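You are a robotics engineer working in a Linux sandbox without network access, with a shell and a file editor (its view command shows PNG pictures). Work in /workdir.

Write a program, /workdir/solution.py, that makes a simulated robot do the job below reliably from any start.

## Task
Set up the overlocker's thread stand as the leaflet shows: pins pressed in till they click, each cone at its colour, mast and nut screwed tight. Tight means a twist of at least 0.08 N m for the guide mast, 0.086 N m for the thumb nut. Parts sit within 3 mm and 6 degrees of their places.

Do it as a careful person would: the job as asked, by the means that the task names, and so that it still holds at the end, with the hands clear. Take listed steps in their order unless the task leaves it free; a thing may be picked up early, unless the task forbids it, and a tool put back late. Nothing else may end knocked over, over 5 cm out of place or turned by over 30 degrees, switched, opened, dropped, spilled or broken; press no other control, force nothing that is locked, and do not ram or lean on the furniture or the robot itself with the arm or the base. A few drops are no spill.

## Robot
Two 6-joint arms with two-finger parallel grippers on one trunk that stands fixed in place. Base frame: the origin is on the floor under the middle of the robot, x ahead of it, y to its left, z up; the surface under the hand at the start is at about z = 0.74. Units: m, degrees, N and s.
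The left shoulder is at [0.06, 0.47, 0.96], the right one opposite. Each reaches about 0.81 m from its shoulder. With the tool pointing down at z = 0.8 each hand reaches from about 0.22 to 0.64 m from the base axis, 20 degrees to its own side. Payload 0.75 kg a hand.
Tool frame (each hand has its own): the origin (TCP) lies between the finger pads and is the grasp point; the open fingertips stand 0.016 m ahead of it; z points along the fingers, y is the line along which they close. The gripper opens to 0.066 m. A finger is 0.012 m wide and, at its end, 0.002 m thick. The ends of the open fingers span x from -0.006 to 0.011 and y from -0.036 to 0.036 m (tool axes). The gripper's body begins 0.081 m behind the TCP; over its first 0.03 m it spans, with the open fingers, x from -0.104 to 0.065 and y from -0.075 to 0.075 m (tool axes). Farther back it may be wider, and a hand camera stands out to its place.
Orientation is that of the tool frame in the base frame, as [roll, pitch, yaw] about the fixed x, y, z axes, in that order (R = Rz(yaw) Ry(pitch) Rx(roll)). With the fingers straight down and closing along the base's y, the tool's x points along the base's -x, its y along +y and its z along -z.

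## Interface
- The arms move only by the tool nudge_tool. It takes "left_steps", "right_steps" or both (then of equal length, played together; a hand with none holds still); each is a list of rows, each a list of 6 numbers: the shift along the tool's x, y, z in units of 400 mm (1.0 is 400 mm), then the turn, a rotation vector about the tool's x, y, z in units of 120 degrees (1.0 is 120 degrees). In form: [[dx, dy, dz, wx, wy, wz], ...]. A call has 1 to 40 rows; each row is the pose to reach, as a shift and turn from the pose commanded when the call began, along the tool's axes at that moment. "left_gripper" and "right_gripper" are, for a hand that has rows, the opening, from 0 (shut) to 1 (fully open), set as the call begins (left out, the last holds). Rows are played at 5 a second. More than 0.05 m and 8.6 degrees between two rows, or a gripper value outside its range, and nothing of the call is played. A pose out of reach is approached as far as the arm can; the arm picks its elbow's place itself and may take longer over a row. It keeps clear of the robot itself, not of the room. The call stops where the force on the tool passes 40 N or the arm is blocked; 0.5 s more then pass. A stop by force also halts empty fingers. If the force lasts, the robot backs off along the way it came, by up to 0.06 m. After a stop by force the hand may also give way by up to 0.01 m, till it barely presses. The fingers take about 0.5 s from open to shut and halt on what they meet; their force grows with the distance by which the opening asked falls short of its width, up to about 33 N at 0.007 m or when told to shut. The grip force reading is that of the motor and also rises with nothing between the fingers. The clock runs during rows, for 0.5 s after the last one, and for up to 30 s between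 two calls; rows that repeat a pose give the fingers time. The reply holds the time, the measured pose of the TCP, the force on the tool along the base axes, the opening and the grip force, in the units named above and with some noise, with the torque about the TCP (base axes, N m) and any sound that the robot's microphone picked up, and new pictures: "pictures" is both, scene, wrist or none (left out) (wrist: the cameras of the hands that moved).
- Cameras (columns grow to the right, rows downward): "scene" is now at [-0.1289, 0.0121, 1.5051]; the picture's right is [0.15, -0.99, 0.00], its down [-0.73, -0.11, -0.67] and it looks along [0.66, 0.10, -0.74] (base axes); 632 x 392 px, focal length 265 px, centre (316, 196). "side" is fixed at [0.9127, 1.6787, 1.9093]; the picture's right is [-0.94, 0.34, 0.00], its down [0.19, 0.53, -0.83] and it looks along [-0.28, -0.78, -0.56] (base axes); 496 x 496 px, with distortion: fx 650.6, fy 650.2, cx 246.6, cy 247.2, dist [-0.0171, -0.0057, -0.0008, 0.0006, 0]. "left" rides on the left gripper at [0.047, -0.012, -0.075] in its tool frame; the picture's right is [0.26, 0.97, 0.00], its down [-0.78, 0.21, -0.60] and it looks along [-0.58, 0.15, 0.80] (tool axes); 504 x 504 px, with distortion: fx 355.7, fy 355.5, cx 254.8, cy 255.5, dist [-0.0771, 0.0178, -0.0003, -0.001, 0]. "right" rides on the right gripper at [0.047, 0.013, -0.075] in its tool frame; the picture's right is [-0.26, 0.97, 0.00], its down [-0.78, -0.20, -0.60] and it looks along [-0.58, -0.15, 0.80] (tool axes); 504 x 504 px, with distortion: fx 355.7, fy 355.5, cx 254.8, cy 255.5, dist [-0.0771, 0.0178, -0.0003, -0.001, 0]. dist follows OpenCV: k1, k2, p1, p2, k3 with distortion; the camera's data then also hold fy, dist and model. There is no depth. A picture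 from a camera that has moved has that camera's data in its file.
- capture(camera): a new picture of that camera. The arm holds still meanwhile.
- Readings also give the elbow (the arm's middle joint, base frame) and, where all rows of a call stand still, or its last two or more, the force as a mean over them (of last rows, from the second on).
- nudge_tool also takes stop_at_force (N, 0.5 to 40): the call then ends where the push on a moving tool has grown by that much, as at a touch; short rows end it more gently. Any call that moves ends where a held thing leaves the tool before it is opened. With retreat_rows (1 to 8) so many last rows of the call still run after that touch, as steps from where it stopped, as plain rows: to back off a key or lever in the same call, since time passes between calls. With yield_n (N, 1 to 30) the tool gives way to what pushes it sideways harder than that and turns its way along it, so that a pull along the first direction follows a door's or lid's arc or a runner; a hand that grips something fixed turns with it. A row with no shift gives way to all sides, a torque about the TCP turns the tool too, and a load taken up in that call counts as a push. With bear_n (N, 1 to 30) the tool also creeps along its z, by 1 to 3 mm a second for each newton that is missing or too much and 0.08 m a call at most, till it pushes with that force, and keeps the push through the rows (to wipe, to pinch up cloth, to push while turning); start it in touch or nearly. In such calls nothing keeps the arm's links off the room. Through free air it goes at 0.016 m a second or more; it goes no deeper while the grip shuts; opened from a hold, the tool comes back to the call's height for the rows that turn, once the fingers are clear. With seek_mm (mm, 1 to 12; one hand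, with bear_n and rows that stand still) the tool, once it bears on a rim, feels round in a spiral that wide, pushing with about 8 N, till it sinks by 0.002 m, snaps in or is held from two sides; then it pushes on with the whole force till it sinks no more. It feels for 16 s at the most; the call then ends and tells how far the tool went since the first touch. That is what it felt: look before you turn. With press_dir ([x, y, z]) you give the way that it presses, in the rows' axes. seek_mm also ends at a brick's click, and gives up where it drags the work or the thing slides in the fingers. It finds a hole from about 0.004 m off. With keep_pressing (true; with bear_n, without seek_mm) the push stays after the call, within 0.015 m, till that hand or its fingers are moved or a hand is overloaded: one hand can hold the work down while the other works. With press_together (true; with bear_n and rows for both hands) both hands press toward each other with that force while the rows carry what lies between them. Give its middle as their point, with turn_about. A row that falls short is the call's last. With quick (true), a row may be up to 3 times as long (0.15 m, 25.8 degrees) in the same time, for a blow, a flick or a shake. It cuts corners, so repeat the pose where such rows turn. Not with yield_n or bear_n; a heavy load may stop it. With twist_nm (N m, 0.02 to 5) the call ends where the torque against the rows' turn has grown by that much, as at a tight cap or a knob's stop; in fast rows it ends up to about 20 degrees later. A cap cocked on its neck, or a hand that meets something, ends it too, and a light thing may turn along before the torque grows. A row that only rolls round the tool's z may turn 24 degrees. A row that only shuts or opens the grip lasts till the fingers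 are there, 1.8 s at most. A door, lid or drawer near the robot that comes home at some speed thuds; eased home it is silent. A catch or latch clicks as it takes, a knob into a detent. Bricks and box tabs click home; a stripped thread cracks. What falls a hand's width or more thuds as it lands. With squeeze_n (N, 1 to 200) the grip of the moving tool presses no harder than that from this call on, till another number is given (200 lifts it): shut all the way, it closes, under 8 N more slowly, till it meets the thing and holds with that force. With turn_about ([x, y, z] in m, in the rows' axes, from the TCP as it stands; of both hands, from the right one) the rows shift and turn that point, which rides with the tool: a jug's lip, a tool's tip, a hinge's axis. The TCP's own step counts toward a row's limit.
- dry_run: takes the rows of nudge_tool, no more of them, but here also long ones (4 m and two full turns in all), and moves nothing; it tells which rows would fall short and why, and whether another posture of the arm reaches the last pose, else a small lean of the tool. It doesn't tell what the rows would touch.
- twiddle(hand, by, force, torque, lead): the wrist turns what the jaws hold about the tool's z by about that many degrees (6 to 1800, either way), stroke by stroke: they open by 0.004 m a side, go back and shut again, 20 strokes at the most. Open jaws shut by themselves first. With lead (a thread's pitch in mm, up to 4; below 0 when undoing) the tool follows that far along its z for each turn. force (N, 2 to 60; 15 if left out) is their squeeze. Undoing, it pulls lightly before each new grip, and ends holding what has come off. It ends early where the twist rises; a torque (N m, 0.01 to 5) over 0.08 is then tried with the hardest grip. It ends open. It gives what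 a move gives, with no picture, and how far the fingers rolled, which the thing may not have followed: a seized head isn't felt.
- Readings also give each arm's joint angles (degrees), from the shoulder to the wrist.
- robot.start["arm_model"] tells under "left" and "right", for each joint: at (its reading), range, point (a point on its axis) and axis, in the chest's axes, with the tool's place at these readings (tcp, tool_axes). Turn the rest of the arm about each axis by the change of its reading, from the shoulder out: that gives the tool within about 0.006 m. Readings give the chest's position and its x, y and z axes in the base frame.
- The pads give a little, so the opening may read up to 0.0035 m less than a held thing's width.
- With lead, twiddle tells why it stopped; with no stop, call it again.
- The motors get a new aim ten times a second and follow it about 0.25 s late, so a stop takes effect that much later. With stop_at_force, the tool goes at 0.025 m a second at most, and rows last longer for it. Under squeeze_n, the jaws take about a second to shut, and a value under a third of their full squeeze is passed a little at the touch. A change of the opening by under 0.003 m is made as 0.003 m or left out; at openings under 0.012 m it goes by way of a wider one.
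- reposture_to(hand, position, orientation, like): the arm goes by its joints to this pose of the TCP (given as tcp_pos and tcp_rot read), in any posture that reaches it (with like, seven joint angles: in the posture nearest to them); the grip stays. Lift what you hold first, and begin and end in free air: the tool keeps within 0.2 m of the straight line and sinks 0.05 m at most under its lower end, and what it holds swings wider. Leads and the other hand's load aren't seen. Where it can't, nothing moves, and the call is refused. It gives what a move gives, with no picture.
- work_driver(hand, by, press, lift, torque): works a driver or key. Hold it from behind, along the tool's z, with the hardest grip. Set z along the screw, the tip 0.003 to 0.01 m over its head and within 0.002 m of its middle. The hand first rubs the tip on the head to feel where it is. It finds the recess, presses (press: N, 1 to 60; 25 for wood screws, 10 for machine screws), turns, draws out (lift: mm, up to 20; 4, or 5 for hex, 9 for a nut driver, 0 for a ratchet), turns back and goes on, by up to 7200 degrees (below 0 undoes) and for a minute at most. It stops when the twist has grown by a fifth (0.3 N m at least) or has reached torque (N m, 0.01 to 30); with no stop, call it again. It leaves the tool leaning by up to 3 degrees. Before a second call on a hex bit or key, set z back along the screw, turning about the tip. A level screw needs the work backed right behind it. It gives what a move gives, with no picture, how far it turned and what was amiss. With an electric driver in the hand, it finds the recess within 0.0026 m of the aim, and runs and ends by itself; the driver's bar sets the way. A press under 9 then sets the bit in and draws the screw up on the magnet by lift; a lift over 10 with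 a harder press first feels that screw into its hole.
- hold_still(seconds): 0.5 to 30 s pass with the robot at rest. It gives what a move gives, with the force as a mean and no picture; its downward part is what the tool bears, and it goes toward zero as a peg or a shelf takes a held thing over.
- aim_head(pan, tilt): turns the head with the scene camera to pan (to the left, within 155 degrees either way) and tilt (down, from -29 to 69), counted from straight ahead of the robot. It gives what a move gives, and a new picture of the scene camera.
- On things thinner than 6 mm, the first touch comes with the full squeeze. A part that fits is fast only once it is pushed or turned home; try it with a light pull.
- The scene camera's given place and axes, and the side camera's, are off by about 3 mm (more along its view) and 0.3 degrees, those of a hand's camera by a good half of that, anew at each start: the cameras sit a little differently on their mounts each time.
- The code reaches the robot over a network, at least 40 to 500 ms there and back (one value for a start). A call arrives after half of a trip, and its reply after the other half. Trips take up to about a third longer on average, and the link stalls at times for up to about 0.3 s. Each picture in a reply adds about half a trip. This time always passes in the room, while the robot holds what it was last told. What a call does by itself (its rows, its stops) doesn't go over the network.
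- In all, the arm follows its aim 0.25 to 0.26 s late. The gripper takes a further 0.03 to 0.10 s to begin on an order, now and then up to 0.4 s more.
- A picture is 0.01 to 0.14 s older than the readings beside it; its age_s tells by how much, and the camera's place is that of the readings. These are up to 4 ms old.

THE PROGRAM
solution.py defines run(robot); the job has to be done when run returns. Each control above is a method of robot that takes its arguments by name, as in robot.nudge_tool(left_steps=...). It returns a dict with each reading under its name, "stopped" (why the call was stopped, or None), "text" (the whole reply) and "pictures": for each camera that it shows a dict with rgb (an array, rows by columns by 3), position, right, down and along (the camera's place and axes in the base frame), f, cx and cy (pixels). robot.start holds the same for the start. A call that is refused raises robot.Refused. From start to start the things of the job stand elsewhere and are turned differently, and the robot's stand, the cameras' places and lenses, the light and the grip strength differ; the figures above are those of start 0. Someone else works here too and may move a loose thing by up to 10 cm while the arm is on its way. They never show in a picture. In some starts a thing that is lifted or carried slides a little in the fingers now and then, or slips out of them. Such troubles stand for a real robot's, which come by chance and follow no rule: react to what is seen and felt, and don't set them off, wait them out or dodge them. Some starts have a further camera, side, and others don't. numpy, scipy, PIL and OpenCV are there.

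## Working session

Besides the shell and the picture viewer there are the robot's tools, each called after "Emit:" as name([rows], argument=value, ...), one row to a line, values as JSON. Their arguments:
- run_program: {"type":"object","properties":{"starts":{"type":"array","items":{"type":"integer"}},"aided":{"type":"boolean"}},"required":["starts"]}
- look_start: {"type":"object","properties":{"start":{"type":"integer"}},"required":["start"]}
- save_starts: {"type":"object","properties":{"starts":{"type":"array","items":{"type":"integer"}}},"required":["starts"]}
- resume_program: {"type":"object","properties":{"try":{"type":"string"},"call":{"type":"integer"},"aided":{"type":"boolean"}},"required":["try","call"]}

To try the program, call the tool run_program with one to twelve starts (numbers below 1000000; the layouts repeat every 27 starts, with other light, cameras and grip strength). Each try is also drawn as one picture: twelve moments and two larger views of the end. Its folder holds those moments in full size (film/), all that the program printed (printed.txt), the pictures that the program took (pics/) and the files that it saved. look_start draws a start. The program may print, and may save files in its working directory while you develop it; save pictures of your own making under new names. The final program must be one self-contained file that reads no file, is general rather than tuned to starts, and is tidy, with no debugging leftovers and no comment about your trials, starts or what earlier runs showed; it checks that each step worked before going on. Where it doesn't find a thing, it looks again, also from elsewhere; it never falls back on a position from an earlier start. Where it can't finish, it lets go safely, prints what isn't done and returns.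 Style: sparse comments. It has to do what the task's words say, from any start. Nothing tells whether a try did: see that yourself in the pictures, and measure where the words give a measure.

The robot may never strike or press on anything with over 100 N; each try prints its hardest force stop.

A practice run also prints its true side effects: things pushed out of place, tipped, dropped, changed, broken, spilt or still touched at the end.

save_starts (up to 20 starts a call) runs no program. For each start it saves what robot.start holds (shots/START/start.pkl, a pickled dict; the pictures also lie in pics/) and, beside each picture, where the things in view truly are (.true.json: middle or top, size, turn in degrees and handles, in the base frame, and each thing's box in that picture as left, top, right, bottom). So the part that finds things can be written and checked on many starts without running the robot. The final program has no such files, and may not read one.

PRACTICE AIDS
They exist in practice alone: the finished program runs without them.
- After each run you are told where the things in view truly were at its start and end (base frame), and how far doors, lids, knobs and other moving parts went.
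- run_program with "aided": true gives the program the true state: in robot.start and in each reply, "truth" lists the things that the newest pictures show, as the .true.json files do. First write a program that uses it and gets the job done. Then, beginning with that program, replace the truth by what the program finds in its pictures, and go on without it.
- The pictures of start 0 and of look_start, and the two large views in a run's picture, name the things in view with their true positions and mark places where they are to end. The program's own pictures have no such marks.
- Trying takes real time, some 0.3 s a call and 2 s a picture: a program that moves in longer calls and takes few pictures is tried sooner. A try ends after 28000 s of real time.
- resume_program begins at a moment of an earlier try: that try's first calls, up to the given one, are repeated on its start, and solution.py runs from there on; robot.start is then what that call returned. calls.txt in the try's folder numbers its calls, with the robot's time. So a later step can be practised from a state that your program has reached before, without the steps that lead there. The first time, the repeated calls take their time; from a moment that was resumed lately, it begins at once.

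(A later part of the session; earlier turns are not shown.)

```bash
cd /workdir; cat src/c_view.py src/e_find.py
```

```text
# ---------------------------------------------------------------- pictures

class View:
    """A picture, with the pose of its camera worked out from the arm's current calibration."""

    def __init__(self, picture, arm=None):
        self.rgb = picture["rgb"]
        self.K = np.array([[picture["f"], 0, picture["cx"]], [0, picture.get("fy", picture["f"]), picture["cy"]], [0, 0, 1]])
        self.dist = np.array(picture.get("dist", np.zeros(5)), float)
        self.arm = arm
        self.pose = camera_pose(picture)
        self.maps, self.anchored = {}, False
        if arm:
            self.q, self.opening = arm.q.copy(), arm.opening
            self.update()

    def update(self):
        self.pose = self.arm.camera(self.q)

    def project(self, points):
        c = (np.asarray(points, float) - self.pose.p) @ self.pose.R
        xy = np.clip(c[..., :2] / np.maximum(c[..., 2:], 1e-3), -1.5, 1.5)
        x, y = xy[..., 0], xy[..., 1]
        r2 = x * x + y * y
        k1, k2, p1, p2, k3 = self.dist
        g = 1 + r2 * (k1 + r2 * (k2 + r2 * k3))
        u = x * g + 2 * p1 * x * y + p2 * (r2 + 2 * x * x)
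        v = y * g + p1 * (r2 + 2 * y * y) + 2 * p2 * x * y
        return np.stack([self.K[0, 0] * u + self.K[0, 2], self.K[1, 1] * v + self.K[1, 2]], -1)

    def rays(self, pixels):
        pixels = np.asarray(pixels, float)
        xy = cv2.undistortPoints(pixels.reshape(-1, 1, 2), self.K, self.dist).reshape(pixels.shape)
        return unit(np.concatenate([xy, np.ones_like(xy[..., :1])], -1) @ self.pose.R.T)

    def on_level(self, pixels, z):
        d = self.rays(pixels)
        return self.pose.p + d * ((z - self.pose.p[2]) / np.minimum(d[..., 2], -1e-3))[..., None]

    def map(self, kind):
        if kind not in self.maps:
            self.maps[kind] = np.ascontiguousarray(MAPS[kind](self), np.float32)
        return self.maps[kind]

    def without(self, points, margin):
        """A copy in which all is left out that lies behind the points' outline."""
        view, free = copy(self), self.map("free").copy()
        outline = cv2.convexHull(self.project(points).astype(np.int32))
        cv2.polylines(cv2.fillConvexPoly(free, outline, 0), [outline], True, 0, int(2 * margin * self.K[0, 0] / norm(points[0] - self.pose.p)) + 1)
        view.maps = {"free": free}
        return view

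    def sample(self, kind, pixels):
        grid = pixels.reshape(-1, 2).astype(np.float32)
        n = len(grid)
        grid = np.resize(grid, (n // 1024 + 1, 1024, 2))
        image = self.map(kind)
        out = cv2.remap(image, grid, None, cv2.INTER_LINEAR, borderValue=0)
        return out.reshape(grid.shape[0] * 1024, -1)[:n].reshape(pixels.shape[:-1] + image.shape[2:])


def free_map(view):
    """1 where the picture is not covered by the hand's own fingers."""
    free = np.ones(view.rgb.shape[:2], np.uint8)
    tool = view.arm.pose(view.q)
    for side in (1, -1):
        outline = view.project(tool((FINGER[:12] + [0, view.opening / 2, 0]) * [1, side, 1]))
        border, foot = len(free) * (0.5 + 0.6 * side), view.project(tool([0.02, side * (view.opening / 2 + 0.005), -0.06]))
        outline = np.vstack([outline, foot, [border, outline[8:, 1].min()], [border, 2 * len(free)]])
        cv2.fillConvexPoly(free, cv2.convexHull(outline.round().astype(np.int32)), 0)
    return cv2.erode(free, np.ones((7, 7), np.uint8), borderValue=0)


def table_tones(view):
    pixels = view.project(GRID[35:120:3, 45:-45:3] + UP * TABLE)
    return view.sample("log", pixels)[view.sample("free", pixels) > 0.9]


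def tint_of(tones):
    return tones[..., [0, 2]] - tones[..., 1:2]


def tone_map(view):
    """Redness, blueness and brightness of each pixel against the table's wood."""
    tones = table_tones(view)
    wood = tones[norm(tint_of(tones) - view.arm.wood) < 0.07, 1]
    light = np.median(wood) if len(wood) > 20 else 4.9
    return np.dstack([tint_of(view.map("log")) - view.arm.wood, view.map("log")[..., 1] - light])


def colour_map(name):
    low, high = np.array(TONES[name], np.float32).T
    return lambda view: np.clip(np.minimum(view.map("tone") - low, high - view.map("tone")).min(2) * 15 + 0.5, 0, 1)


def grain_map(view):
    """The direction of edges as a doubled angle, longer the clearer the edge."""
    dx, dy = (cv2.Sobel(view.map("log"), cv2.CV_32F, *d, scale=0.125) for d in ((1, 0), (0, 1)))
    xx, xy, yy = (dx * dx).sum(2), (dx * dy).sum(2), (dy * dy).sum(2)
    return np.dstack([xx - yy, 2 * xy]) * (view.map("free") / (xx + yy + 0.005))[..., None]


TONES = {
    "yellow": ((-0.3, 0.28), (-5, -0.6), (-1.2, 1)), "green": ((-3, -0.6), (-1, 0.05), (-1.8, 1)),
    "red": ((0.62, 3), (-0.1, 1), (-3, 0.3)), "blue": ((-2, -0.3), (0.58, 2), (-2, 0.5)),
    "nut": ((0.16, 0.6), (-1, 0.03), (-0.7, 0.6)), "holder": ((-0.32, 0.02), (0.08, 0.45), (-3, -0.3)),
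    "plastic": ((-0.38, -0.12), (0.17, 0.48), (0.05, 2)), "wood": ((-0.07, 0.08), (-0.14, 0.1), (-0.8, 0.8)),
    "steel": ((-0.45, -0.05), (0.06, 0.55), (-1.6, 0.1)),
}
MAPS = {
    "free": free_map,
    "rgb": lambda v: cv2.GaussianBlur(v.rgb.astype(np.float32), (0, 0), 0.6),
    "log": lambda v: np.log(v.map("rgb") + 4),
    "white": lambda v: cv2.GaussianBlur(255 * (v.rgb.min(2) / 200) ** 1.6, (0, 0), 0.6),
    "tone": tone_map,
    "grain": lambda v: cv2.GaussianBlur(grain_map(v), (0, 0), 0.8),
    "busy": lambda v: norm(v.map("grain")) > 0.5,
    **{name: colour_map(name) for name in TONES},
}
CELL = 0.004
GRID = np.stack(np.meshgrid(np.arange(0.14, 0.84, CELL), np.arange(-0.68, 0.68, CELL), 0, indexing="ij"), -1)[:, :, 0]


def segment(a, b, n):
    """Points and tangents of an edge. Seen from the camera, the thing lies to the tangent's left."""
    a, b = np.array(a, float), np.array(b, float)
    return np.hstack([a + ((np.arange(n) + 0.5) / n)[:, None] * (b - a), np.tile(unit(b - a), (n, 1))])


def circle(centre, radius, n, way=1):
    a = (np.arange(n) + 0.5) * 2 * np.pi / n
    out = np.c_[np.cos(a), np.sin(a), np.zeros(n)]
    return np.hstack([centre + radius * out, way * cross(UP, out)])


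def find_edges(view, kind, pose, edges, reach):
    """Looks across each edge of a model for the step in the map: pixels, inward normals, strengths."""
    points = pose(edges[:, :3])
    u = view.project(points)
    t = unit(view.project(points + edges[:, 3:] @ pose.R.T * 1e-4) - u)
    n = np.c_[t[:, 1], -t[:, 0]]
    s = np.arange(-reach - 1, reach + 1.1, 0.5)
    line = u[:, None] + s[:, None] * n[:, None]
    values = sum(view.sample(kind, line + k * t[:, None]) for k in (-1, 0, 1)) / 3
    free = view.sample("free", line) > 0.99
    step, s = values[:, 4:] - values[:, :-4], s[2:-2]
    step = (norm(step) if step.ndim == 3 else step) * (free[:, 4:] & free[:, :-4])
    peak = (step[:, 1:-1] >= step[:, :-2]) & (step[:, 1:-1] > step[:, 2:]) & (step[:, :-2] * step[:, 2:] != 0)
    k = np.argmax(peak * step[:, 1:-1] * np.exp(-0.8 * (s[1:-1] / reach) ** 2), 1) + 1
    i = np.arange(len(k))
    a, b, c = step[i, k - 1], step[i, k], step[i, k + 1]
    offset = s[k] + 0.5 * np.clip(0.5 * (a - c) / np.minimum(a - 2 * b + c, -1e-6), -1, 1)
    ground = values[i, k + 2]
    ground = (norm(ground) if ground.ndim == 2 else np.abs(ground)) + 15
    return u + n * offset[:, None], n, np.maximum(b, 0) * peak[i, k - 1] / ground, free[:, len(s) // 2 + 2]


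def search(model, views, pose, changes):
    """The pose, changed by the one of the given shifts and turns under which the model's edges show best."""
    score, count = 0, 1
    for view in views:
        edges = model(pose.inv()(view.pose.p))[1]
        edges = edges[::len(edges) // 100 + 1]
        points = pose(edges[:, :3])
        t = unit(view.project(points + edges[:, 3:] @ pose.R.T * 1e-4) - view.project(points))
        across = np.c_[t[:, 1] ** 2 - t[:, 0] ** 2, -2 * t[:, 0] * t[:, 1]]
        pixels = view.project(points + changes[:, None, :3] + cross(changes[:, None, 3:], points - pose.p))
        score = score + (view.sample("grain", pixels) * across).sum((1, 2))
        count += view.sample("free", pixels).sum(1).max()
    best = changes[np.argmax(score)]
    return pose.moved(best[:3], best[3:]), np.max(score) / count


def lattice(*spans):
    """All combinations of changes; a span is (direction of six numbers, reach, step)."""
    steps = [np.arange(-int(reach / step), int(reach / step) + 1) * step for _, reach, step in spans]
    return np.stack(np.meshgrid(*steps), -1).reshape(-1, len(spans)) @ np.array([s[0] for s in spans], float)


class Fit:
    """Fits a thing's pose to the edges in some views. Spread is the prior's, in shift and turn."""

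    def __init__(self, model, views, pose, spread, reaches=(8, 4, 2.5), faint=0.06):
        prior, spread = pose, np.maximum(spread, 1e-6)
        for reach in reaches:
            found = []
            for view in views:
                kind, edges = model(pose.inv()(view.pose.p))
                pixels, normals, strength, shown = find_edges(view, kind, pose, edges, reach)
                found.append((view, edges[shown, :3], pixels[shown], normals[shown], strength[shown]))
            trust = np.concatenate([np.clip(f[4] / faint - 1, 0, 1) for f in found])
            for scale in (reach / 2, reach / 3, reach / 4, reach / 5):
                miss, J = self.misses(found, pose)
                scale = max(scale, 0.6)
                w = trust / (1 + (miss / scale) ** 2) ** 2
                self.info = J.T @ (J * w[:, None])
                pull = (2 * scale / spread) ** 2
                d = np.linalg.solve(self.info + np.diag(pull), pull * pose.to(prior) - J.T @ (w * miss))
                pose = pose.moved(d[:3], d[3:])
        miss = self.misses(found, pose)[0]
        good = (np.abs(miss) < 1) & (trust > 0.3)
        self.pose, self.count, self.share = pose, int(good.sum()), good.sum() / max(len(good), 1)
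        self.rms = np.sqrt((miss[good] ** 2).sum() / max(self.count, 1))
        self.doubt = np.sqrt(np.diag(np.linalg.inv(self.info + np.diag(1 / spread ** 2))))

    @staticmethod
    def misses(found, pose):
        misses, rows = [], []
        for view, local, pixels, normals, _ in found:
            points = pose(local)
            u = view.project(points[None] + np.vstack([np.zeros(3), np.eye(3) * 1e-5])[:, None])
            along = (u * normals).sum(-1)
            slope = (along[1:] - along[0]).T / 1e-5
            misses.append(along[0] - (pixels * normals).sum(-1))
            rows.append(np.hstack([slope, cross(points - pose.p, slope)]))
        return np.concatenate(misses), np.vstack(rows)


# ---------------------------------------------------------------- finding

X, Y, Z, ROLL, PITCH, YAW = np.eye(6)
ON_TABLE = np.array([0.01, 0.01, 0.001, 0.003, 0.003, 0.1])
RACK_FLOOR, RACK_TOP = 0.006, 0.028


def level_map(views, kind, height):
    """A map's mean over the views on a level above the table, and how many views show each cell."""
    total = count = 0
    for view in views:
        pixels = view.project(GRID + UP * (TABLE + height))
        free = view.sample("free", pixels) * np.minimum(1, 0.6 / norm(GRID + UP * TABLE - view.pose.p)) ** 2
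        total, count = total + view.sample(kind, pixels) * free, count + free
    return (total / (count + 0.3)).astype(np.float32), count


def peaks(score, n, apart):
    score, found = score.copy(), []
    for _ in range(n):
        i = np.unravel_index(np.argmax(score), score.shape)
        found.append((score[i], GRID[i]))
        score[norm(GRID - GRID[i]) < apart] = -np.inf
    return found


def match(image, inside, around, reach, yaws=(0,)):
    """How well each cell is the origin of a shape that is set off from its surroundings, and the yaw of that."""
    cells = np.stack(np.meshgrid(*[np.arange(-int(reach / CELL), int(reach / CELL) + 1) * CELL] * 2, 0, indexing="ij"), -1)[:, :, 0]
    scores = []
    for yaw in yaws:
        x, y, _ = np.moveaxis(cells @ rz(yaw), -1, 0)
        a, b = inside(x, y), around(x, y)
        scores.append(cv2.filter2D(image, -1, (a / a.sum() - b / b.sum()).astype(np.float32), borderType=cv2.BORDER_CONSTANT))
    return np.max(scores, 0), np.array(yaws)[np.argmax(scores, 0)]


def cell_of(point):
    return tuple(np.clip(np.round((np.array(point) - GRID[0, 0])[..., :2] / CELL).astype(int), 0, np.array(GRID.shape[:2]) - 1).T)


def shown(view, points):
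    return view.sample("free", view.project(points)) > 0.9


def hidden(eye, points, balls):
    """Which of the points the balls hide from the eye."""
    ways, to = unit(points - eye), balls[:, :3] - eye
    along = ways @ to.T
    off = (to ** 2).sum(1) - along ** 2
    return ((off < (balls[:, 3] + 0.002) ** 2) & (along > 0) & (along < norm(points - eye)[:, None] - 0.008)).any(1)


def share_of(views, colour, points):
    """How much of the points has the colour, over the views that show them."""
    seen = [view.sample(colour, view.project(points))[shown(view, points)] for view in views]
    return np.concatenate(seen).sum() / (sum(map(len, seen)) + 1e-6)


def fit_base_freely(view, guess):
    """The base's pose in all six directions, as an uncalibrated camera sees it."""
    spread = np.r_[[0.03] * 3, [0.06] * 3]
    rough = Fit(base_rim, [view], guess, spread, (20, 12, 8))
    return Fit(base_model, [view], rough.pose, spread, (8, 5, 3, 2.5))


def base_guesses(views):
    def out(x, y):
        return np.maximum(abs(x) - 0.15, abs(y) - 0.06)
    score, yaws = match(level_map(views, "plastic", BASE_TOP)[0], lambda x, y: out(x, y) < -0.005,
                        lambda x, y: abs(out(x, y) - 0.015) < 0.01, 0.19, np.arange(0, 180, 6) * RAD)
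    return [flat(*p[:2], yaws[cell_of(p)] + half) for s, p in peaks(score, 2, 0.1) if s > 0.2 for half in (0, np.pi)]


def sight_base(view, guess=None):
    """A good fit of the bare base in one view, or None."""
    for pose in [guess] if guess else base_guesses([view]):
        if shown(view, pose(BASE_EDGES[:, :3])).mean() > 0.5:
            fit = fit_base_freely(view, pose)
            labels = [share_of([view], c, fit.pose([hole - Y[:3] * 0.038])) for c, hole in zip(COLOURS, HOLES)]
            if fit.count > 110 and fit.share > 0.8 and sum(labels) > 1.5:
                return fit
    return None


def calibrate(arms, sightings, base):
    """Fits both arms' errors and the base's pose to sightings (view, base in the camera, information)."""
    prior = 1 / np.r_[CAL_SPREAD, CAL_SPREAD, 0.05, 0.05, 0.3] ** 2
    floor = np.diag(np.r_[[0.0002] * 3, [0.04 * RAD] * 3] ** 2)
    for round_ in range(8):
        H, g = np.diag(prior), -prior * np.r_[arms[0].cal, arms[1].cal, 0, 0, 0]
        for view, relative, info in sightings:
            view.update()
            seen = view.pose @ relative
            Jc = view.arm.camera_jacobian(view.q)
            Jc[:3] += cross(Jc[3:].T, seen.p - view.pose.p).T
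            J = np.zeros((6, len(prior)))
            k = 18 * arms.index(view.arm)
            J[:, k:k + 18] = Jc
            J[[0, 1, 5], [36, 37, 38]] = -1
            miss = seen.to(base)
            W = np.linalg.inv((0.3 ** 2 * np.linalg.inv(info + np.eye(6)) + floor) * max(1, norm(relative.p) / 0.5) ** 4)
            W /= 1 + (miss @ W @ miss / 24 if round_ > 2 else 0)
            H += J.T @ W @ J
            g += J.T @ W @ miss
        d = np.linalg.solve(H, g)
        arms[0].cal, arms[1].cal = arms[0].cal + d[:18], arms[1].cal + d[18:36]
        base = base.moved(np.r_[d[36:38], 0], UP * d[38])
    return base


def nearest_views(part, views, n=5):
    views = [view for view in views if shown(view, part.balls()[:, :3]).mean() > 0.25]
    return sorted(views, key=lambda view: norm(view.pose.p - part.pose.p))[:n]


def swing(pose, point, axis):
    """The change of a pose that turns it about an axis through the point."""
    return np.r_[cross(axis, pose.p - point), axis]


def slide(way):
    return np.r_[way, 0, 0, 0]


def over_table(part, pose, changes):
    """Those of the changes that do not sink the part into the table, or else the ones that do so least."""
    balls = part.balls(pose)
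    lowest = ((changes[:, None, :3] + cross(changes[:, None, 3:], balls[:, :3] - pose.p))[..., 2] + balls[:, 2] - balls[:, 3]).min(1)
    return changes[lowest >= min(TABLE - 0.002, lowest.max())]


def locate(part, views, reach):
    """Fits a loose part, starting from where it was thought to be."""
    if not (views := nearest_views(part, views)):
        return None
    step = max(reach / 12, norm(views[0].pose.p - part.pose.p) / 250)
    close, spread, pose = [(X, 2 * step, step), (Y, 2 * step, step)], ON_TABLE, part.pose
    model = part.above(RACK_TOP - RACK_FLOOR + 0.002) if part.kind in RODS and not part.fallen else part.model
    pose = search(model, views, pose, lattice((X, reach, step), (Y, reach, step)))[0]
    if part.kind == "guide":
        pose = search(model, views, pose, lattice(*close, (Z, 0.014, 0.0035), (YAW, 0.06, 0.02)))[0]
        return Fit(model, views, pose, np.array([0.01, 0.01, 0.01, 0.15, 0.1, 0.1]), (6, 4, 2.5))
    if part.fallen:
        middle, across = pose(UP * LENGTH[part.kind] / 2), unit(cross(UP, pose.axis))
        angle = 2 * step / max(LENGTH[part.kind], 0.05)
        turns = [(swing(pose, middle, axis), 3 * angle, angle) for axis in (across, cross(across, pose.axis))]
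        pose = search(model, views, pose, over_table(part, pose, lattice(*turns, (slide(across), 2 * step, step), (Z, 2 * step, step))))[0]
        pose = search(model, views, pose, lattice((slide(pose.axis), 0.02, 0.001)))[0]
        return Fit(model, views, pose, np.r_[[0.002] * 3, [0.05] * 3], (3, 2.5))
    if part.kind in RODS:
        lean = step / LENGTH[part.kind]
        pose = search(model, views, pose, lattice((ROLL + Y * 0.02, 6 * lean, lean), (PITCH - X * 0.02, 6 * lean, lean), *close))[0]
        spread = np.array([0.003, 0.003, 0.001, 0.04, 0.04, 0.1])
    return Fit(model, views, pose, spread, (3, 2.5))


def rod_map(views, radius, heights):
    """Where an upright rod's two sides show."""
    total = count = 0
    cells = GRID.astype(np.float32)
    for view in views:
        side = unit(cross(cells - view.pose.p, UP)) * radius
        for height in heights:
            points = cells + UP * (TABLE + height)
            pixels = view.project(points)
            t, wide = unit(view.project(points + UP * 0.002) - pixels), view.project(points + side) - pixels
            across = np.stack([t[..., 1] ** 2 - t[..., 0] ** 2, -2 * t[..., 0] * t[..., 1]], -1)
            weight = view.sample("free", pixels) * np.minimum(1, 0.5 / norm(points - view.pose.p)) ** 2
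            total = total + weight * np.minimum(*[(view.sample("grain", pixels + k * wide) * across).sum(-1) for k in (1, -1)])
            count = count + weight
    return total / (count + len(heights))


def candidates(views, kind, colour, n):
    """The likeliest places of a kind of part, as (score, pose)."""
    if kind == "guide":
        def out(x, y):
            return np.minimum(np.maximum(abs(x) - 0.125, abs(y - BAR) - 0.008), np.maximum(abs(x) - 0.008, abs(y + 0.02) - 0.032))
        score, yaws = match(level_map(views, "plastic", 0.018)[0], lambda x, y: out(x, y) < 0,
                            lambda x, y: abs(out(x, y) - 0.016) < 0.008, 0.17, np.arange(0, 360, 5) * RAD)
        return [(s, flat(*p[:2], yaws[cell_of(p)], TABLE + 0.006)) for s, p in peaks(score, n, 0.04)]
    if kind in ("pin", "mast"):
        score = rod_map(views, 0.004, (0.04, 0.06, 0.08)) if kind == "pin" else rod_map(views, 0.0062, (0.08, 0.13, 0.18))
        return [(s, flat(*p[:2])) for s, p in peaks(score, n, 0.024)]
    return [(s, flat(*p[:2])) for s, p in blobs(views, kind, colour, 0, n)]


def blobs(views, kind, colour, floor, n):
    """Round patches of a part's colour over a floor, as (score, point)."""
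    height, inner, outer = {"cone": (0.05, 0.022, 0.045), "holder": (0.012, 0.02, 0.04), "nut": (0.012, 0.012, 0.024)}[kind]
    score, _ = match(level_map(views, colour or kind, floor + height)[0], lambda x, y: np.hypot(x, y) < inner,
                     lambda x, y: abs(np.hypot(x, y) - outer) < 0.005, outer + 0.006)
    return peaks(score, n, 2 * inner)


def strays(views, kind, colour, open_):
    """The likeliest poses of a part that has fallen somewhere on the open cells, as (score, pose)."""
    half, radius = LENGTH[kind] / 2, {"pin": 0.004, "mast": 0.007, "cone": 0.024}.get(kind, 0.012)
    if kind in ("holder", "nut"):
        ways = [(yaw, lean) for lean in (0, 15, 30, 90, 108, 180) for yaw in range(0, 360, 20 if lean % 180 else 360)]
        spots = [(s, p, 0, floor) for floor in (0.004, BASE_TOP) for s, p in blobs(views, kind, colour, floor, 8) if open_[cell_of(p)]]
    else:
        ways, spots = list(product((0, 180), np.array([84, 90, 96]) + 5 * (kind == "cone"))), []
        for floor in 0.002, 0.012:
            score, yaws = match(level_map(views, colour or "steel", floor + radius)[0], lambda x, y: (abs(x) < half) & (abs(y) <= radius),
                                lambda x, y: (abs(x) < half) & (abs(abs(y) - radius - 0.012) < 0.004), half + 0.02, np.arange(0, 180, 3) * RAD)
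            spots += [(s, p, yaws[cell_of(p)], floor) for s, p in peaks(score * open_, 4, half)]
    found = []
    for score, point, heading, floor in sorted(spots, key=first)[-1 if colour else -4:]:
        middle = point + UP * (TABLE + floor + radius)
        poses = [Pose(middle, rz(heading + yaw * RAD) @ ry(lean * RAD)) @ Pose(-UP * half) for yaw, lean in ways]
        near = nearest_views(part := Part(kind, poses[0]), views, 4)
        shifts = lattice((X, 0.009, 0.003), (Y, 0.009, 0.003), (Z, 0.009, 0.003))
        tried = [search(part.model, near, pose, over_table(part, pose, shifts)) for pose in poses if near]
        found += [(score, pose) for pose, _ in sorted(tried, key=lambda t: -t[1])[:3]]
    return found
```

```bash
cd /workdir; cat tools/tries.py; cat build.sh st.sh oo.sh tools/sub.py; ls runs | tail -30
```

```text
import re,glob,sys,numpy as np
def vec(s): return np.array([float(x) for x in s.split()])
rows=[]
for d in sorted(glob.glob('/workdir/runs/'+sys.argv[1])):
    L=open(d+'/out.txt').read().split('\n'); kind=None; cr=[]; T=None; nv=0; n=0
    for l in L:
        if l.startswith('STEP put'): kind=l.split()[2]; n=0
        m=re.match(r'  held \d.*T:([-\d.]+),([-\d.]+),z([-\d.]+)',l)
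        if m: T=np.array([float(x) for x in m.groups()])
        if l.startswith('  held'): cr=[]
        m=re.match(r'      creep \[(.*?)\]',l)
        if m: cr.append(vec(m.group(1)))
        m=re.match(r'  try \[(.*?)\]',l)
        if m and cr:
            c=np.array(cr); up=c[c[:,2]<-0.9]; end=vec(m.group(1))
            last=up[-1] if len(up) else c[0]
            rows.append((d[-7:],kind,n,last,T,end,len(c))); n+=1
for kind in sys.argv[2].split(','):
    R=[r for r in rows if r[1]==kind]
    ok=np.array([-9<r[5][2]<-2.7 for r in R]); h=np.array([np.linalg.norm(r[3][:2]) for r in R]); tot=np.array([np.linalg.norm(r[3][:2]-r[4][:2]) if r[4] is not None else 0 for r in R])
    print(kind,len(R),'ok',ok.sum(),'first tries',sum(r[2]==0 for r in R),sum(o for r,o in zip(R,ok) if r[2]==0),'control miss med %.2f 80%% %.2f'%(np.median(h),np.percentile(h,80)),'early stop',sum(r[5][2]>2 for r in R))
    for lo,hi in ((0,.5),(.5,.8),(.8,1.2),(1.2,1.8),(1.8,9)):
        m=(h>=lo)&(h<hi); k=(tot>=lo)&(tot<hi); print('   ',lo,hi,'control: %d/%d'%(ok[m].sum(),m.sum()),' with vision: %d/%d'%(ok[k].sum(),k.sum()))
    if len(sys.argv)>3:
        for r in R: print(r[0],r[2],r[3],r[4],r[5],r[6])
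#!/bin/bash
# no args: final (lines ending in #D stripped); args: dev build with experiment files
cd /workdir
if [ -z "$1" ]; then cat src/[a-z]_*.py | grep -v '#D$' > solution.py; else cat src/[a-z]_*.py src/dev.py "$@" > solution.py; fi
python3 -m py_compile solution.py && rm -rf __pycache__
#!/bin/bash
# st.sh run : one block per start: troubles, verdict
for d in /workdir/runs/$1*; do echo "== $(basename $d) $(grep -c '^CHECKPOINT' $d/out.txt 2>/dev/null) ck; last: $(grep '^CHECKPOINT' $d/out.txt | tail -1)"; sed "s/stops so far: [0-9]*\(, the hardest at [0-9]* N\)\?\( | \)\?//; s/; the commanded.*//" $d/out.txt | grep -v "HEARD [0-9]* *$" | grep -h "^TROUBLE\|^GIVEUP\|^DONE\|^JUDGE\|Error\|^Refused\|HEARD" | grep -v "heard: snap$" | sed 's/ | stops so far.*//' | awk '!(/HEARD/ && /twist|torque/)' | cut -c1-${2:-230} | head -${3:-14}; done
#!/bin/bash
# oo.sh run [width] [extra grep-out] : out.txt without creep lines
/workdir/o.sh $1 600 | sed 's/stops so far: [0-9]*\(, the hardest at [0-9]* N\)\?\( | \)\?//; s/; the commanded pose is now the measured one//; s/ (the readings are from after the stop)//' | grep -v "creep\|kept\|HEARD [0-9]* *\$${3:+\|$3}" | sed 's/np.float64//g; s/array//g' | cut -c1-${2:-200}
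def sub(f, a, b, n=1):
    f = '/workdir/' + f; s = open(f).read()
    assert s.count(a) >= 1, (f, a[:70])
    open(f, 'w').write(s.replace(a, b, n))
def cut(f, a, b, new):
    f = '/workdir/' + f; s = open(f).read(); i = s.index(a); j = s.index(b, i) if b else len(s)
    open(f, 'w').write(s[:i] + new + s[j:])
042_start6
042_start7
042_start8
043_start11
043_start13
043_start15
043_start17
043_start2
043_start21
043_start3
043_start8
043_start9
044_start2
045_start21
046_start21
047_start27
047_start29
047_start30
047_start35
047_start36
047_start38
047_start40
047_start42
047_start44
048_start0
049_start0
050_start0
050_start1
051_start0
051_start1
```

```bash
cd /workdir; cat tools/sim.py tools/simall.sh
```

```text
"""kinematic dry run of the whole job: sim.py layouts.."""
import sys; sys.path.insert(0,'/workdir/tools')
from rooms import *
class F:
    def __init__(s,p): s.pose=p; s.share=1; s.count=99
LOG=[]
def nt(*a):
    if a[0] in('fetch','aside','drag','shift','swing'): LOG.append(a)
off.note=nt; off.keep=lambda *a:None; off.against=lambda *a:''; off.locate=lambda part,*a,**k:F(part.pose)
off.Part.has_colour=lambda *a:True; off.share_of=lambda *a:1
_shown=off.shown; off.shown=lambda v,p:True
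off.Arm.lag=lambda s,q,w:np.zeros(6); off.Arm.give=lambda s,q,f:np.zeros(6)
class Dry(Job):
    def upd(s):
        for a in s.arms:
            if a.held: a.held.pose=a.pose()@a.hold
    def play(s,commands,**o):
        for a,c in commands.items():
            a.q=c[-1].copy(); s.reply['clock']+=len(c)*.2+.7
            if a.name+'_gripper' in o: a.opening=o[a.name+'_gripper']*OPEN
            s.maxq=max(s.maxq,max(q[2] for q in c))
        s.upd()
    def follow(s,paths,learn=True,rest=3,**o): return s.play(paths,**o)
    def shift(s,arm,by,rows=2):
        q=arm.solve(arm.pose().moved(by),arm.q)
        if q is None: raise Trouble('reach in shift')
        s.play({arm:[q]})
    def grip(s,arm,width,wait=4,**o): arm.opening=width or s.width
    def look(s,arm): return None
    def sitting(s,part,views): return F(part.pose)
    def glance(s,eye,arm,kind):
        v=types.SimpleNamespace(anchored=not(eye is arm and kind in('mast','guide')),pose=eye.camera()); v.without=lambda *a:v; return v
    def post_watcher(s,arm,point,across):
        w=super().post_watcher(arm,point,across)
        if not w: s.blind.append(arm.held.kind)
        else: LOG.append(('w',round(np.arccos(level(point-across)@level(point-w.camera().p))/RAD),round(norm(point-w.camera().p)*100)))
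        return w
    def measure_hold(s,arm,*a): return F(arm.held.pose)
    def measure_lean(s,arm,pin,views): return pin.pose
    def base_in_place(s,v): return True
    def find_base(s): s.rise()
    def grasp(s,arm,part,grip,sq): s.width=part.width(grip(PAD)[2]); LOG.append(('pick',arm.name[0],round(np.arccos(-grip.axis[2]*.9999)/RAD))); super().grasp(arm,part,grip,sq)
    def drag(s,g): s.width=.006; super().drag(g)
    def press(s,*a): return True
    def haul(s,arm,shift): s.play({arm:[arm.solve(arm.pose().moved(shift),arm.q)]})
    def roll(s,arm,angle,step,**o): arm.q[5]=-arm.side*angle; s.reply['text']='snap torque grew'; return True
def go(n):
    J=room(n); J.__class__=Dry; J.reply={'clock':0,'text':'snap','stopped':None,'left_moment':[0,0,1],'right_moment':[0,0,1],'left_grasp_force':0,'right_grasp_force':0}; J.maxq=0; J.blind=[]; J.aside=False
    class Rb: truth=[]
    J.robot=Rb
    for a in J.arms: a.opening=OPEN; a.held=None
    LOG.clear(); err=''; t=time.time()
    try: whole(J)
    except Trouble as e: err='!! '+str(e)+' @'+'/'.join(f.name for f in traceback.extract_tb(e.__traceback__)[2:])
    out=[]
    for l in LOG:
        if l[0]=='fetch': out.append(f'{l[1][0]}{min(l[3]):.0f}')
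        elif l[0]=='pick': out[-1]+=f'{l[1]}{l[2]}'
        elif l[0]=='w': out[-1]+=f'/{l[1]}' if out[-1][0] in 'mpgn' or not 50<l[1]<130 else ''
        elif l[0]=='swing': out.append(f'S{l[1]:.0f}{l[2][0]}{l[4]}')
        elif l[0]=='aside': out.append(f'A{l[1].kind[0]}{l[2]:.0f}')
        elif l[0]=='drag': out.append(f'D{l[1]:.0f}{l[2] and l[2][0]}{norm(l[3] if l[3] is not None else [0])*100:.0f}cm')
    P=J.base.pose
    print(n,'%.2f/%.2f'%tuple(norm((P(STUD)-a.shoulder)[:2]) for a in J.arms),' '.join(out),J.blind or '',err,'%.0fs'%(time.time()-t),flush=True)
    return J
def whole(J):
    J.shift_base()
    for kind,seats in SEATS.items():
        for _ in seats: J.mount(kind)
        if kind in SCREWS: J.width=SCREWS[kind][1]; J.tighten(J.seated(kind)[0])
    g=J.seated('guide')[0]; g.seat=SEATS['guide'][0]@Pose(R=rz(-.55)); J.set_base(J.base.pose)
    pts=g.pose([[x, BAR, GUIDE_TOP] for x in (-0.03, 0, 0.03)]); arm=min(J.arms,key=lambda arm: norm(arm.shoulder - g.pose.p)); J.go_home(J.other(arm))
    if not J.post(arm, pts, None, OPEN, [p for p in J.parts if p.kind in ("guide", "nut", "mast")], 55 * RAD, 0.24): J.blind.append('look')
    J.swing_guide(g)
    J.rise()
if __name__=='__main__':
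    for n in sys.argv[1:]: go(int(n))
export OMP_NUM_THREADS=1 OPENBLAS_NUM_THREADS=1; cd /workdir
python3 tools/sim.py 0 1 2 3 4 5 6 7 8 9 10 11 12 13 > /tmp/s1.txt 2>&1 &
python3 tools/sim.py 14 15 16 17 18 19 20 21 22 23 24 25 26 > /tmp/s2.txt 2>&1; wait; cat /tmp/s1.txt /tmp/s2.txt
```

```bash
cd /workdir; ./st.sh 047 200 30; python3 tools/tries.py '04[27]*' pin,mast,holder,cone,guide,nut
```

```text
== 047_start27 23 ck; last: CHECKPOINT check 940 1646.3
TROUBLE put holder 4 of 4 in its place : the holder is not where it was @ mount/fetch/pick/grasp 460
DONE 1646.3
JUDGE h-0,-1,0/0 h-0,-1,0/0 h-0,-0,0/0 h-1,-0,0/0 m-0,-0,0/0 c0,0,-0/0 c-1,-1,-0/0 c0,-1,-0/0 c-0,-1,-0/0 p0,0,0/0 p0,-0,0/0 p-0,-0,0/0 p-0,0,0/0 g-1,0,-0/0y0 n-0,-0,-0/0
== 047_start29 14 ck; last: CHECKPOINT rec846 846 1858.2
TROUBLE put pin 2 of 4 in its place : the pin has not stayed in its place @ mount 378
TROUBLE put pin 3 of 4 in its place : the pin has not stayed in its place @ mount 483
    HEARD 616 heard: thud
TROUBLE put pin 3 of 4 in its place : the pin has not stayed in its place @ mount 619
TROUBLE put pin 4 of 4 in its place : the pin is not where it was @ mount/fetch/set_aside/pick/grasp 704
TROUBLE put pin 4 of 4 in its place : no pin can be taken to its place @ mount/fetch 738
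TROUBLE put pin 4 of 4 in its place : the pin is not where it was @ mount/fetch/set_aside/pick/grasp 777
TROUBLE put pin 4 of 4 in its place : no pin can be taken to its place @ mount/fetch 813
TROUBLE put pin 4 of 4 in its place : the pin won't go into its place @ mount/thread 950
GIVEUP
JUDGE h4,131,-18/0 h30,240,-18/0 h132,467,-18/0 h-21,-123,-18/0 m0,-0,0/0 c-30,-359,-22/0 c-10,-170,-22/0 c-17,-262,-22/0 c27,-228,-22/0 p-0,-0,0/0 p1,10,29/178 p-0,-0,0/0 p-0,-0,0/180 g86,306,-206/0y
== 047_start30 20 ck; last: CHECKPOINT pin4 1378 2818.2
TROUBLE put mast 1 of 1 in its place : the mast won't go into its place @ mount/thread 301
TROUBLE put mast 1 of 1 in its place : the mast won't go into its place @ mount/thread 465
TROUBLE put pin 1 of 4 in its place : the pin has not stayed in its place @ mount 601
TROUBLE put pin 1 of 4 in its place : the pin has not stayed in its place @ mount 670
TROUBLE put pin 1 of 4 in its place : the pin has not stayed in its place @ mount 757
TROUBLE put pin 1 of 4 in its place : the pin is not in the fingers @ mount/fetch/pick/grasp 808
TROUBLE press pin 2 home : the pin has not clicked @ tamp 934
TROUBLE put pin 2 of 4 in its place : the pin is not in the fingers @ mount/fetch/pick/grasp 990
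TROUBLE press pin 2 home : the pin is not in its hole @ tamp 1029
    HEARD 1098 heard: thud, thud
TROUBLE put pin 4 of 4 in its place : the pin has slipped out of the fingers @ mount/fetch/set_aside/pick/line/follow/play/<genexpr>/send 1244
TROUBLE put pin 4 of 4 in its place : no pin can be taken to its place @ mount/fetch 1280
TROUBLE put holder 1 of 4 in its place : the holder has swung in the fingers @ mount/thread 1412
TROUBLE put holder 1 of 4 in its place : there is no free spot for the holder @ recover/put_away 1412
TROUBLE put holder 1 of 4 in its place : there is no free spot for the holder @ recover/put_away 1412
TROUBLE put holder 1 of 4 in its place : there is no free spot for the holder @ recover/put_away 1412
TROUBLE put holder 1 of 4 in its place : there is no free spot for the holder @ recover/put_away 1412
GIVEUP
JUDGE h1,-7,92/51 h-22,-421,-18/0 h-111,-472,-18/0 h-80,-68,-18/0 m-0,1,0/0 c-16,-314,-22/0 c7,-156,-22/0 c-97,-263,-22/0 c-22,-239,-22/0 p-1,1,0/1 p-0,-0,0/0 p-7,-8,9/14 p-1,-1,0/180 g226,169,-204/10
== 047_start35 34 ck; last: CHECKPOINT nutT 1621 2784.0
TROUBLE bring the base into reach : the holder is not where it was @ shift_base/set_aside/pick/grasp 60
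TROUBLE put cone 4 of 4 in its place : the place of the blue cone is not where it was @ mount/thread 867
TROUBLE check the stand : the guide is askew @ inspect 1202
TROUBLE check the stand : the guide is askew @ inspect 1307
TROUBLE check the stand : the guide is askew @ inspect 1414
TROUBLE check the stand : the guide is askew @ inspect 1519
TROUBLE check the stand : the guide is askew @ inspect 1623
GIVEUP
JUDGE h-0,-0,0/0 h-1,1,0/0 h-0,0,0/0 h-0,-0,0/0 m-1,-0,0/0 c-1,1,-0/0 c0,0,-0/0 c-0,-0,-0/0 c0,-1,-0/0 p-1,1,0/0 p-0,-0,0/0 p-1,-0,0/0 p0,0,0/0 g-27,26,-0/0y-87 n-1,-0,-0/0
== 047_start36 24 ck; last: CHECKPOINT check 1184 2242.8
TROUBLE put pin 2 of 4 in its place : the pin won't go into its place @ mount/thread 419
TROUBLE press pin 2 home : the pin is not in its hole @ tamp 448
TROUBLE put guide 1 of 1 in its place : something is in the fingers' way @ mount/fetch/pick/grasp/close_in 917
DONE 2242.8
JUDGE h-0,-1,0/0 h-0,0,0/0 h0,-1,0/0 h-0,-0,0/0 m0,0,0/0 c1,-1,-0/0 c1,-0,-0/0 c-1,-0,-0/0 c-0,-0,-0/0 p-0,0,0/0 p0,-1,0/0 p1,1,0/0 p0,0,1/0 g-1,1,-0/0y-1 n0,0,-0/0
== 047_start38 22 ck; last: CHECKPOINT check 1159 2226.0
    HEARD 804 heard: thud | stopped in row 8 (right hand): the held thing left the tool
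TROUBLE put cone 3 of 4 in its place : the yellow cone has slipped out of the fingers @ mount/thread/bring/move/follow/play/<genexpr>/send 805
DONE 2226.0
JUDGE h-1,1,0/0 h-0,0,0/0 h-0,1,0/0 h0,-0,0/0 m0,1,0/0 c0,2,-0/0 c1,-1,-0/0 c-0,2,-0/0 c0,-0,-0/0 p0,-0,0/0 p-0,0,0/0 p-1,1,1/0 p-0,1,0/0 g-0,0,-0/0y1 n0,1,-0/0
== 047_start40 12 ck; last: CHECKPOINT rec598 598 1145.7
TROUBLE put pin 3 of 4 in its place : the pin won't go into its place @ mount/thread 405
TROUBLE press pin 3 home : a place is out of reach @ tamp/move/route 430
TROUBLE press pin 3 home : the pin is not in its hole @ tamp 492
TROUBLE press pin 3 home : the pin has not clicked @ tamp 535
TROUBLE press pin 3 home : the pin is not in its hole @ tamp 569
TROUBLE press pin 3 home : the pin has not clicked @ tamp 613
GIVEUP
JUDGE h28,-286,-18/0 h-13,-190,-18/0 h-37,600,-18/0 h-14,313,-18/0 m-1,0,0/0 c-202,401,-22/0 c17,181,-22/0 c-3,436,-22/0 c-73,235,-22/0 p-54,-337,2/0 p-7,0,10/9 p-1,-0,1/0 p-1,-1,0/0 g-50,-300,-206/0y
== 047_start42 21 ck; last: CHECKPOINT check 1126 1862.1
DONE 1862.1
JUDGE h-0,1,0/0 h-1,1,0/0 h-0,0,0/0 h-1,0,0/0 m-0,0,0/0 c-0,1,-0/0 c-1,1,-0/0 c0,1,-0/0 c1,1,-0/0 p-0,0,0/0 p-0,1,0/0 p-1,-1,0/0 p-1,1,1/0 g-1,0,-0/0y-2 n-0,0,-0/0
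== 047_start44 15 ck; last: CHECKPOINT rec704 704 1517.3
TROUBLE put holder 4 of 4 in its place : the holder is not where it was @ mount/fetch/pick/grasp 595
TROUBLE put holder 4 of 4 in its place : no holder can be taken to its place @ mount/fetch 623
TROUBLE put holder 4 of 4 in its place : no holder can be taken to its place @ mount/fetch 650
TROUBLE put holder 4 of 4 in its place : no holder can be taken to its place @ mount/fetch 677
TROUBLE put holder 4 of 4 in its place : no holder can be taken to its place @ mount/fetch 704
GIVEUP
JUDGE h0,-0,0/0 h0,0,0/0 h-24,-268,-18/0 h0,1,0/0 m-0,-0,0/0 c-243,-186,-22/0 c-166,-76,-22/0 c-313,-3,-22/0 c-146,-176,-22/0 p0,0,0/0 p0,1,0/1 p0,-0,0/1 p0,-1,0/0 g312,-13,-206/0y-171 n-275,7,-230/0
pin 96 ok 40 first tries 43 28 control miss med 0.95 80% 2.01 early stop 21
    0 0.5 control: 9/18  with vision: 4/8
    0.5 0.8 control: 14/22  with vision: 5/15
    0.8 1.2 control: 8/17  with vision: 8/15
    1.2 1.8 control: 4/14  with vision: 10/17
    1.8 9 control: 5/25  with vision: 13/40
mast 33 ok 9 first tries 11 4 control miss med 1.37 80% 4.25 early stop 7
    0 0.5 control: 2/4  with vision: 1/1
    0.5 0.8 control: 3/4  with vision: 3/5
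    0.8 1.2 control: 2/6  with vision: 1/5
    1.2 1.8 control: 1/3  with vision: 2/5
    1.8 9 control: 1/16  with vision: 2/17
holder 27 ok 24 first tries 24 21 control miss med 0.63 80% 1.15 early stop 2
    0 0.5 control: 11/12  with vision: 5/5
    0.5 0.8 control: 5/6  with vision: 2/3
    0.8 1.2 control: 4/5  with vision: 7/9
    1.2 1.8 control: 3/3  with vision: 8/8
    1.8 9 control: 1/1  with vision: 2/2
cone 21 ok 20 first tries 20 19 control miss med 0.48 80% 1.08 early stop 0
    0 0.5 control: 11/11  with vision: 3/4
    0.5 0.8 control: 2/3  with vision: 5/5
    0.8 1.2 control: 4/4  with vision: 5/5
    1.2 1.8 control: 3/3  with vision: 2/2
    1.8 9 control: 0/0  with vision: 5/5
guide 6 ok 5 first tries 5 4 control miss med 0.37 80% 0.49 early stop 0
    0 0.5 control: 5/6  with vision: 0/0
    0.5 0.8 control: 0/0  with vision: 2/2
    0.8 1.2 control: 0/0  with vision: 3/3
    1.2 1.8 control: 0/0  with vision: 0/1
    1.8 9 control: 0/0  with vision: 0/0
nut 7 ok 5 first tries 5 4 control miss med 0.57 80% 0.64 early stop 0
    0 0.5 control: 2/2  with vision: 3/4
    0.5 0.8 control: 3/4  with vision: 1/1
    0.8 1.2 control: 0/0  with vision: 1/1
    1.2 1.8 control: 0/0  with vision: 0/0
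    1.8 9 control: 0/1  with vision: 0/1
```

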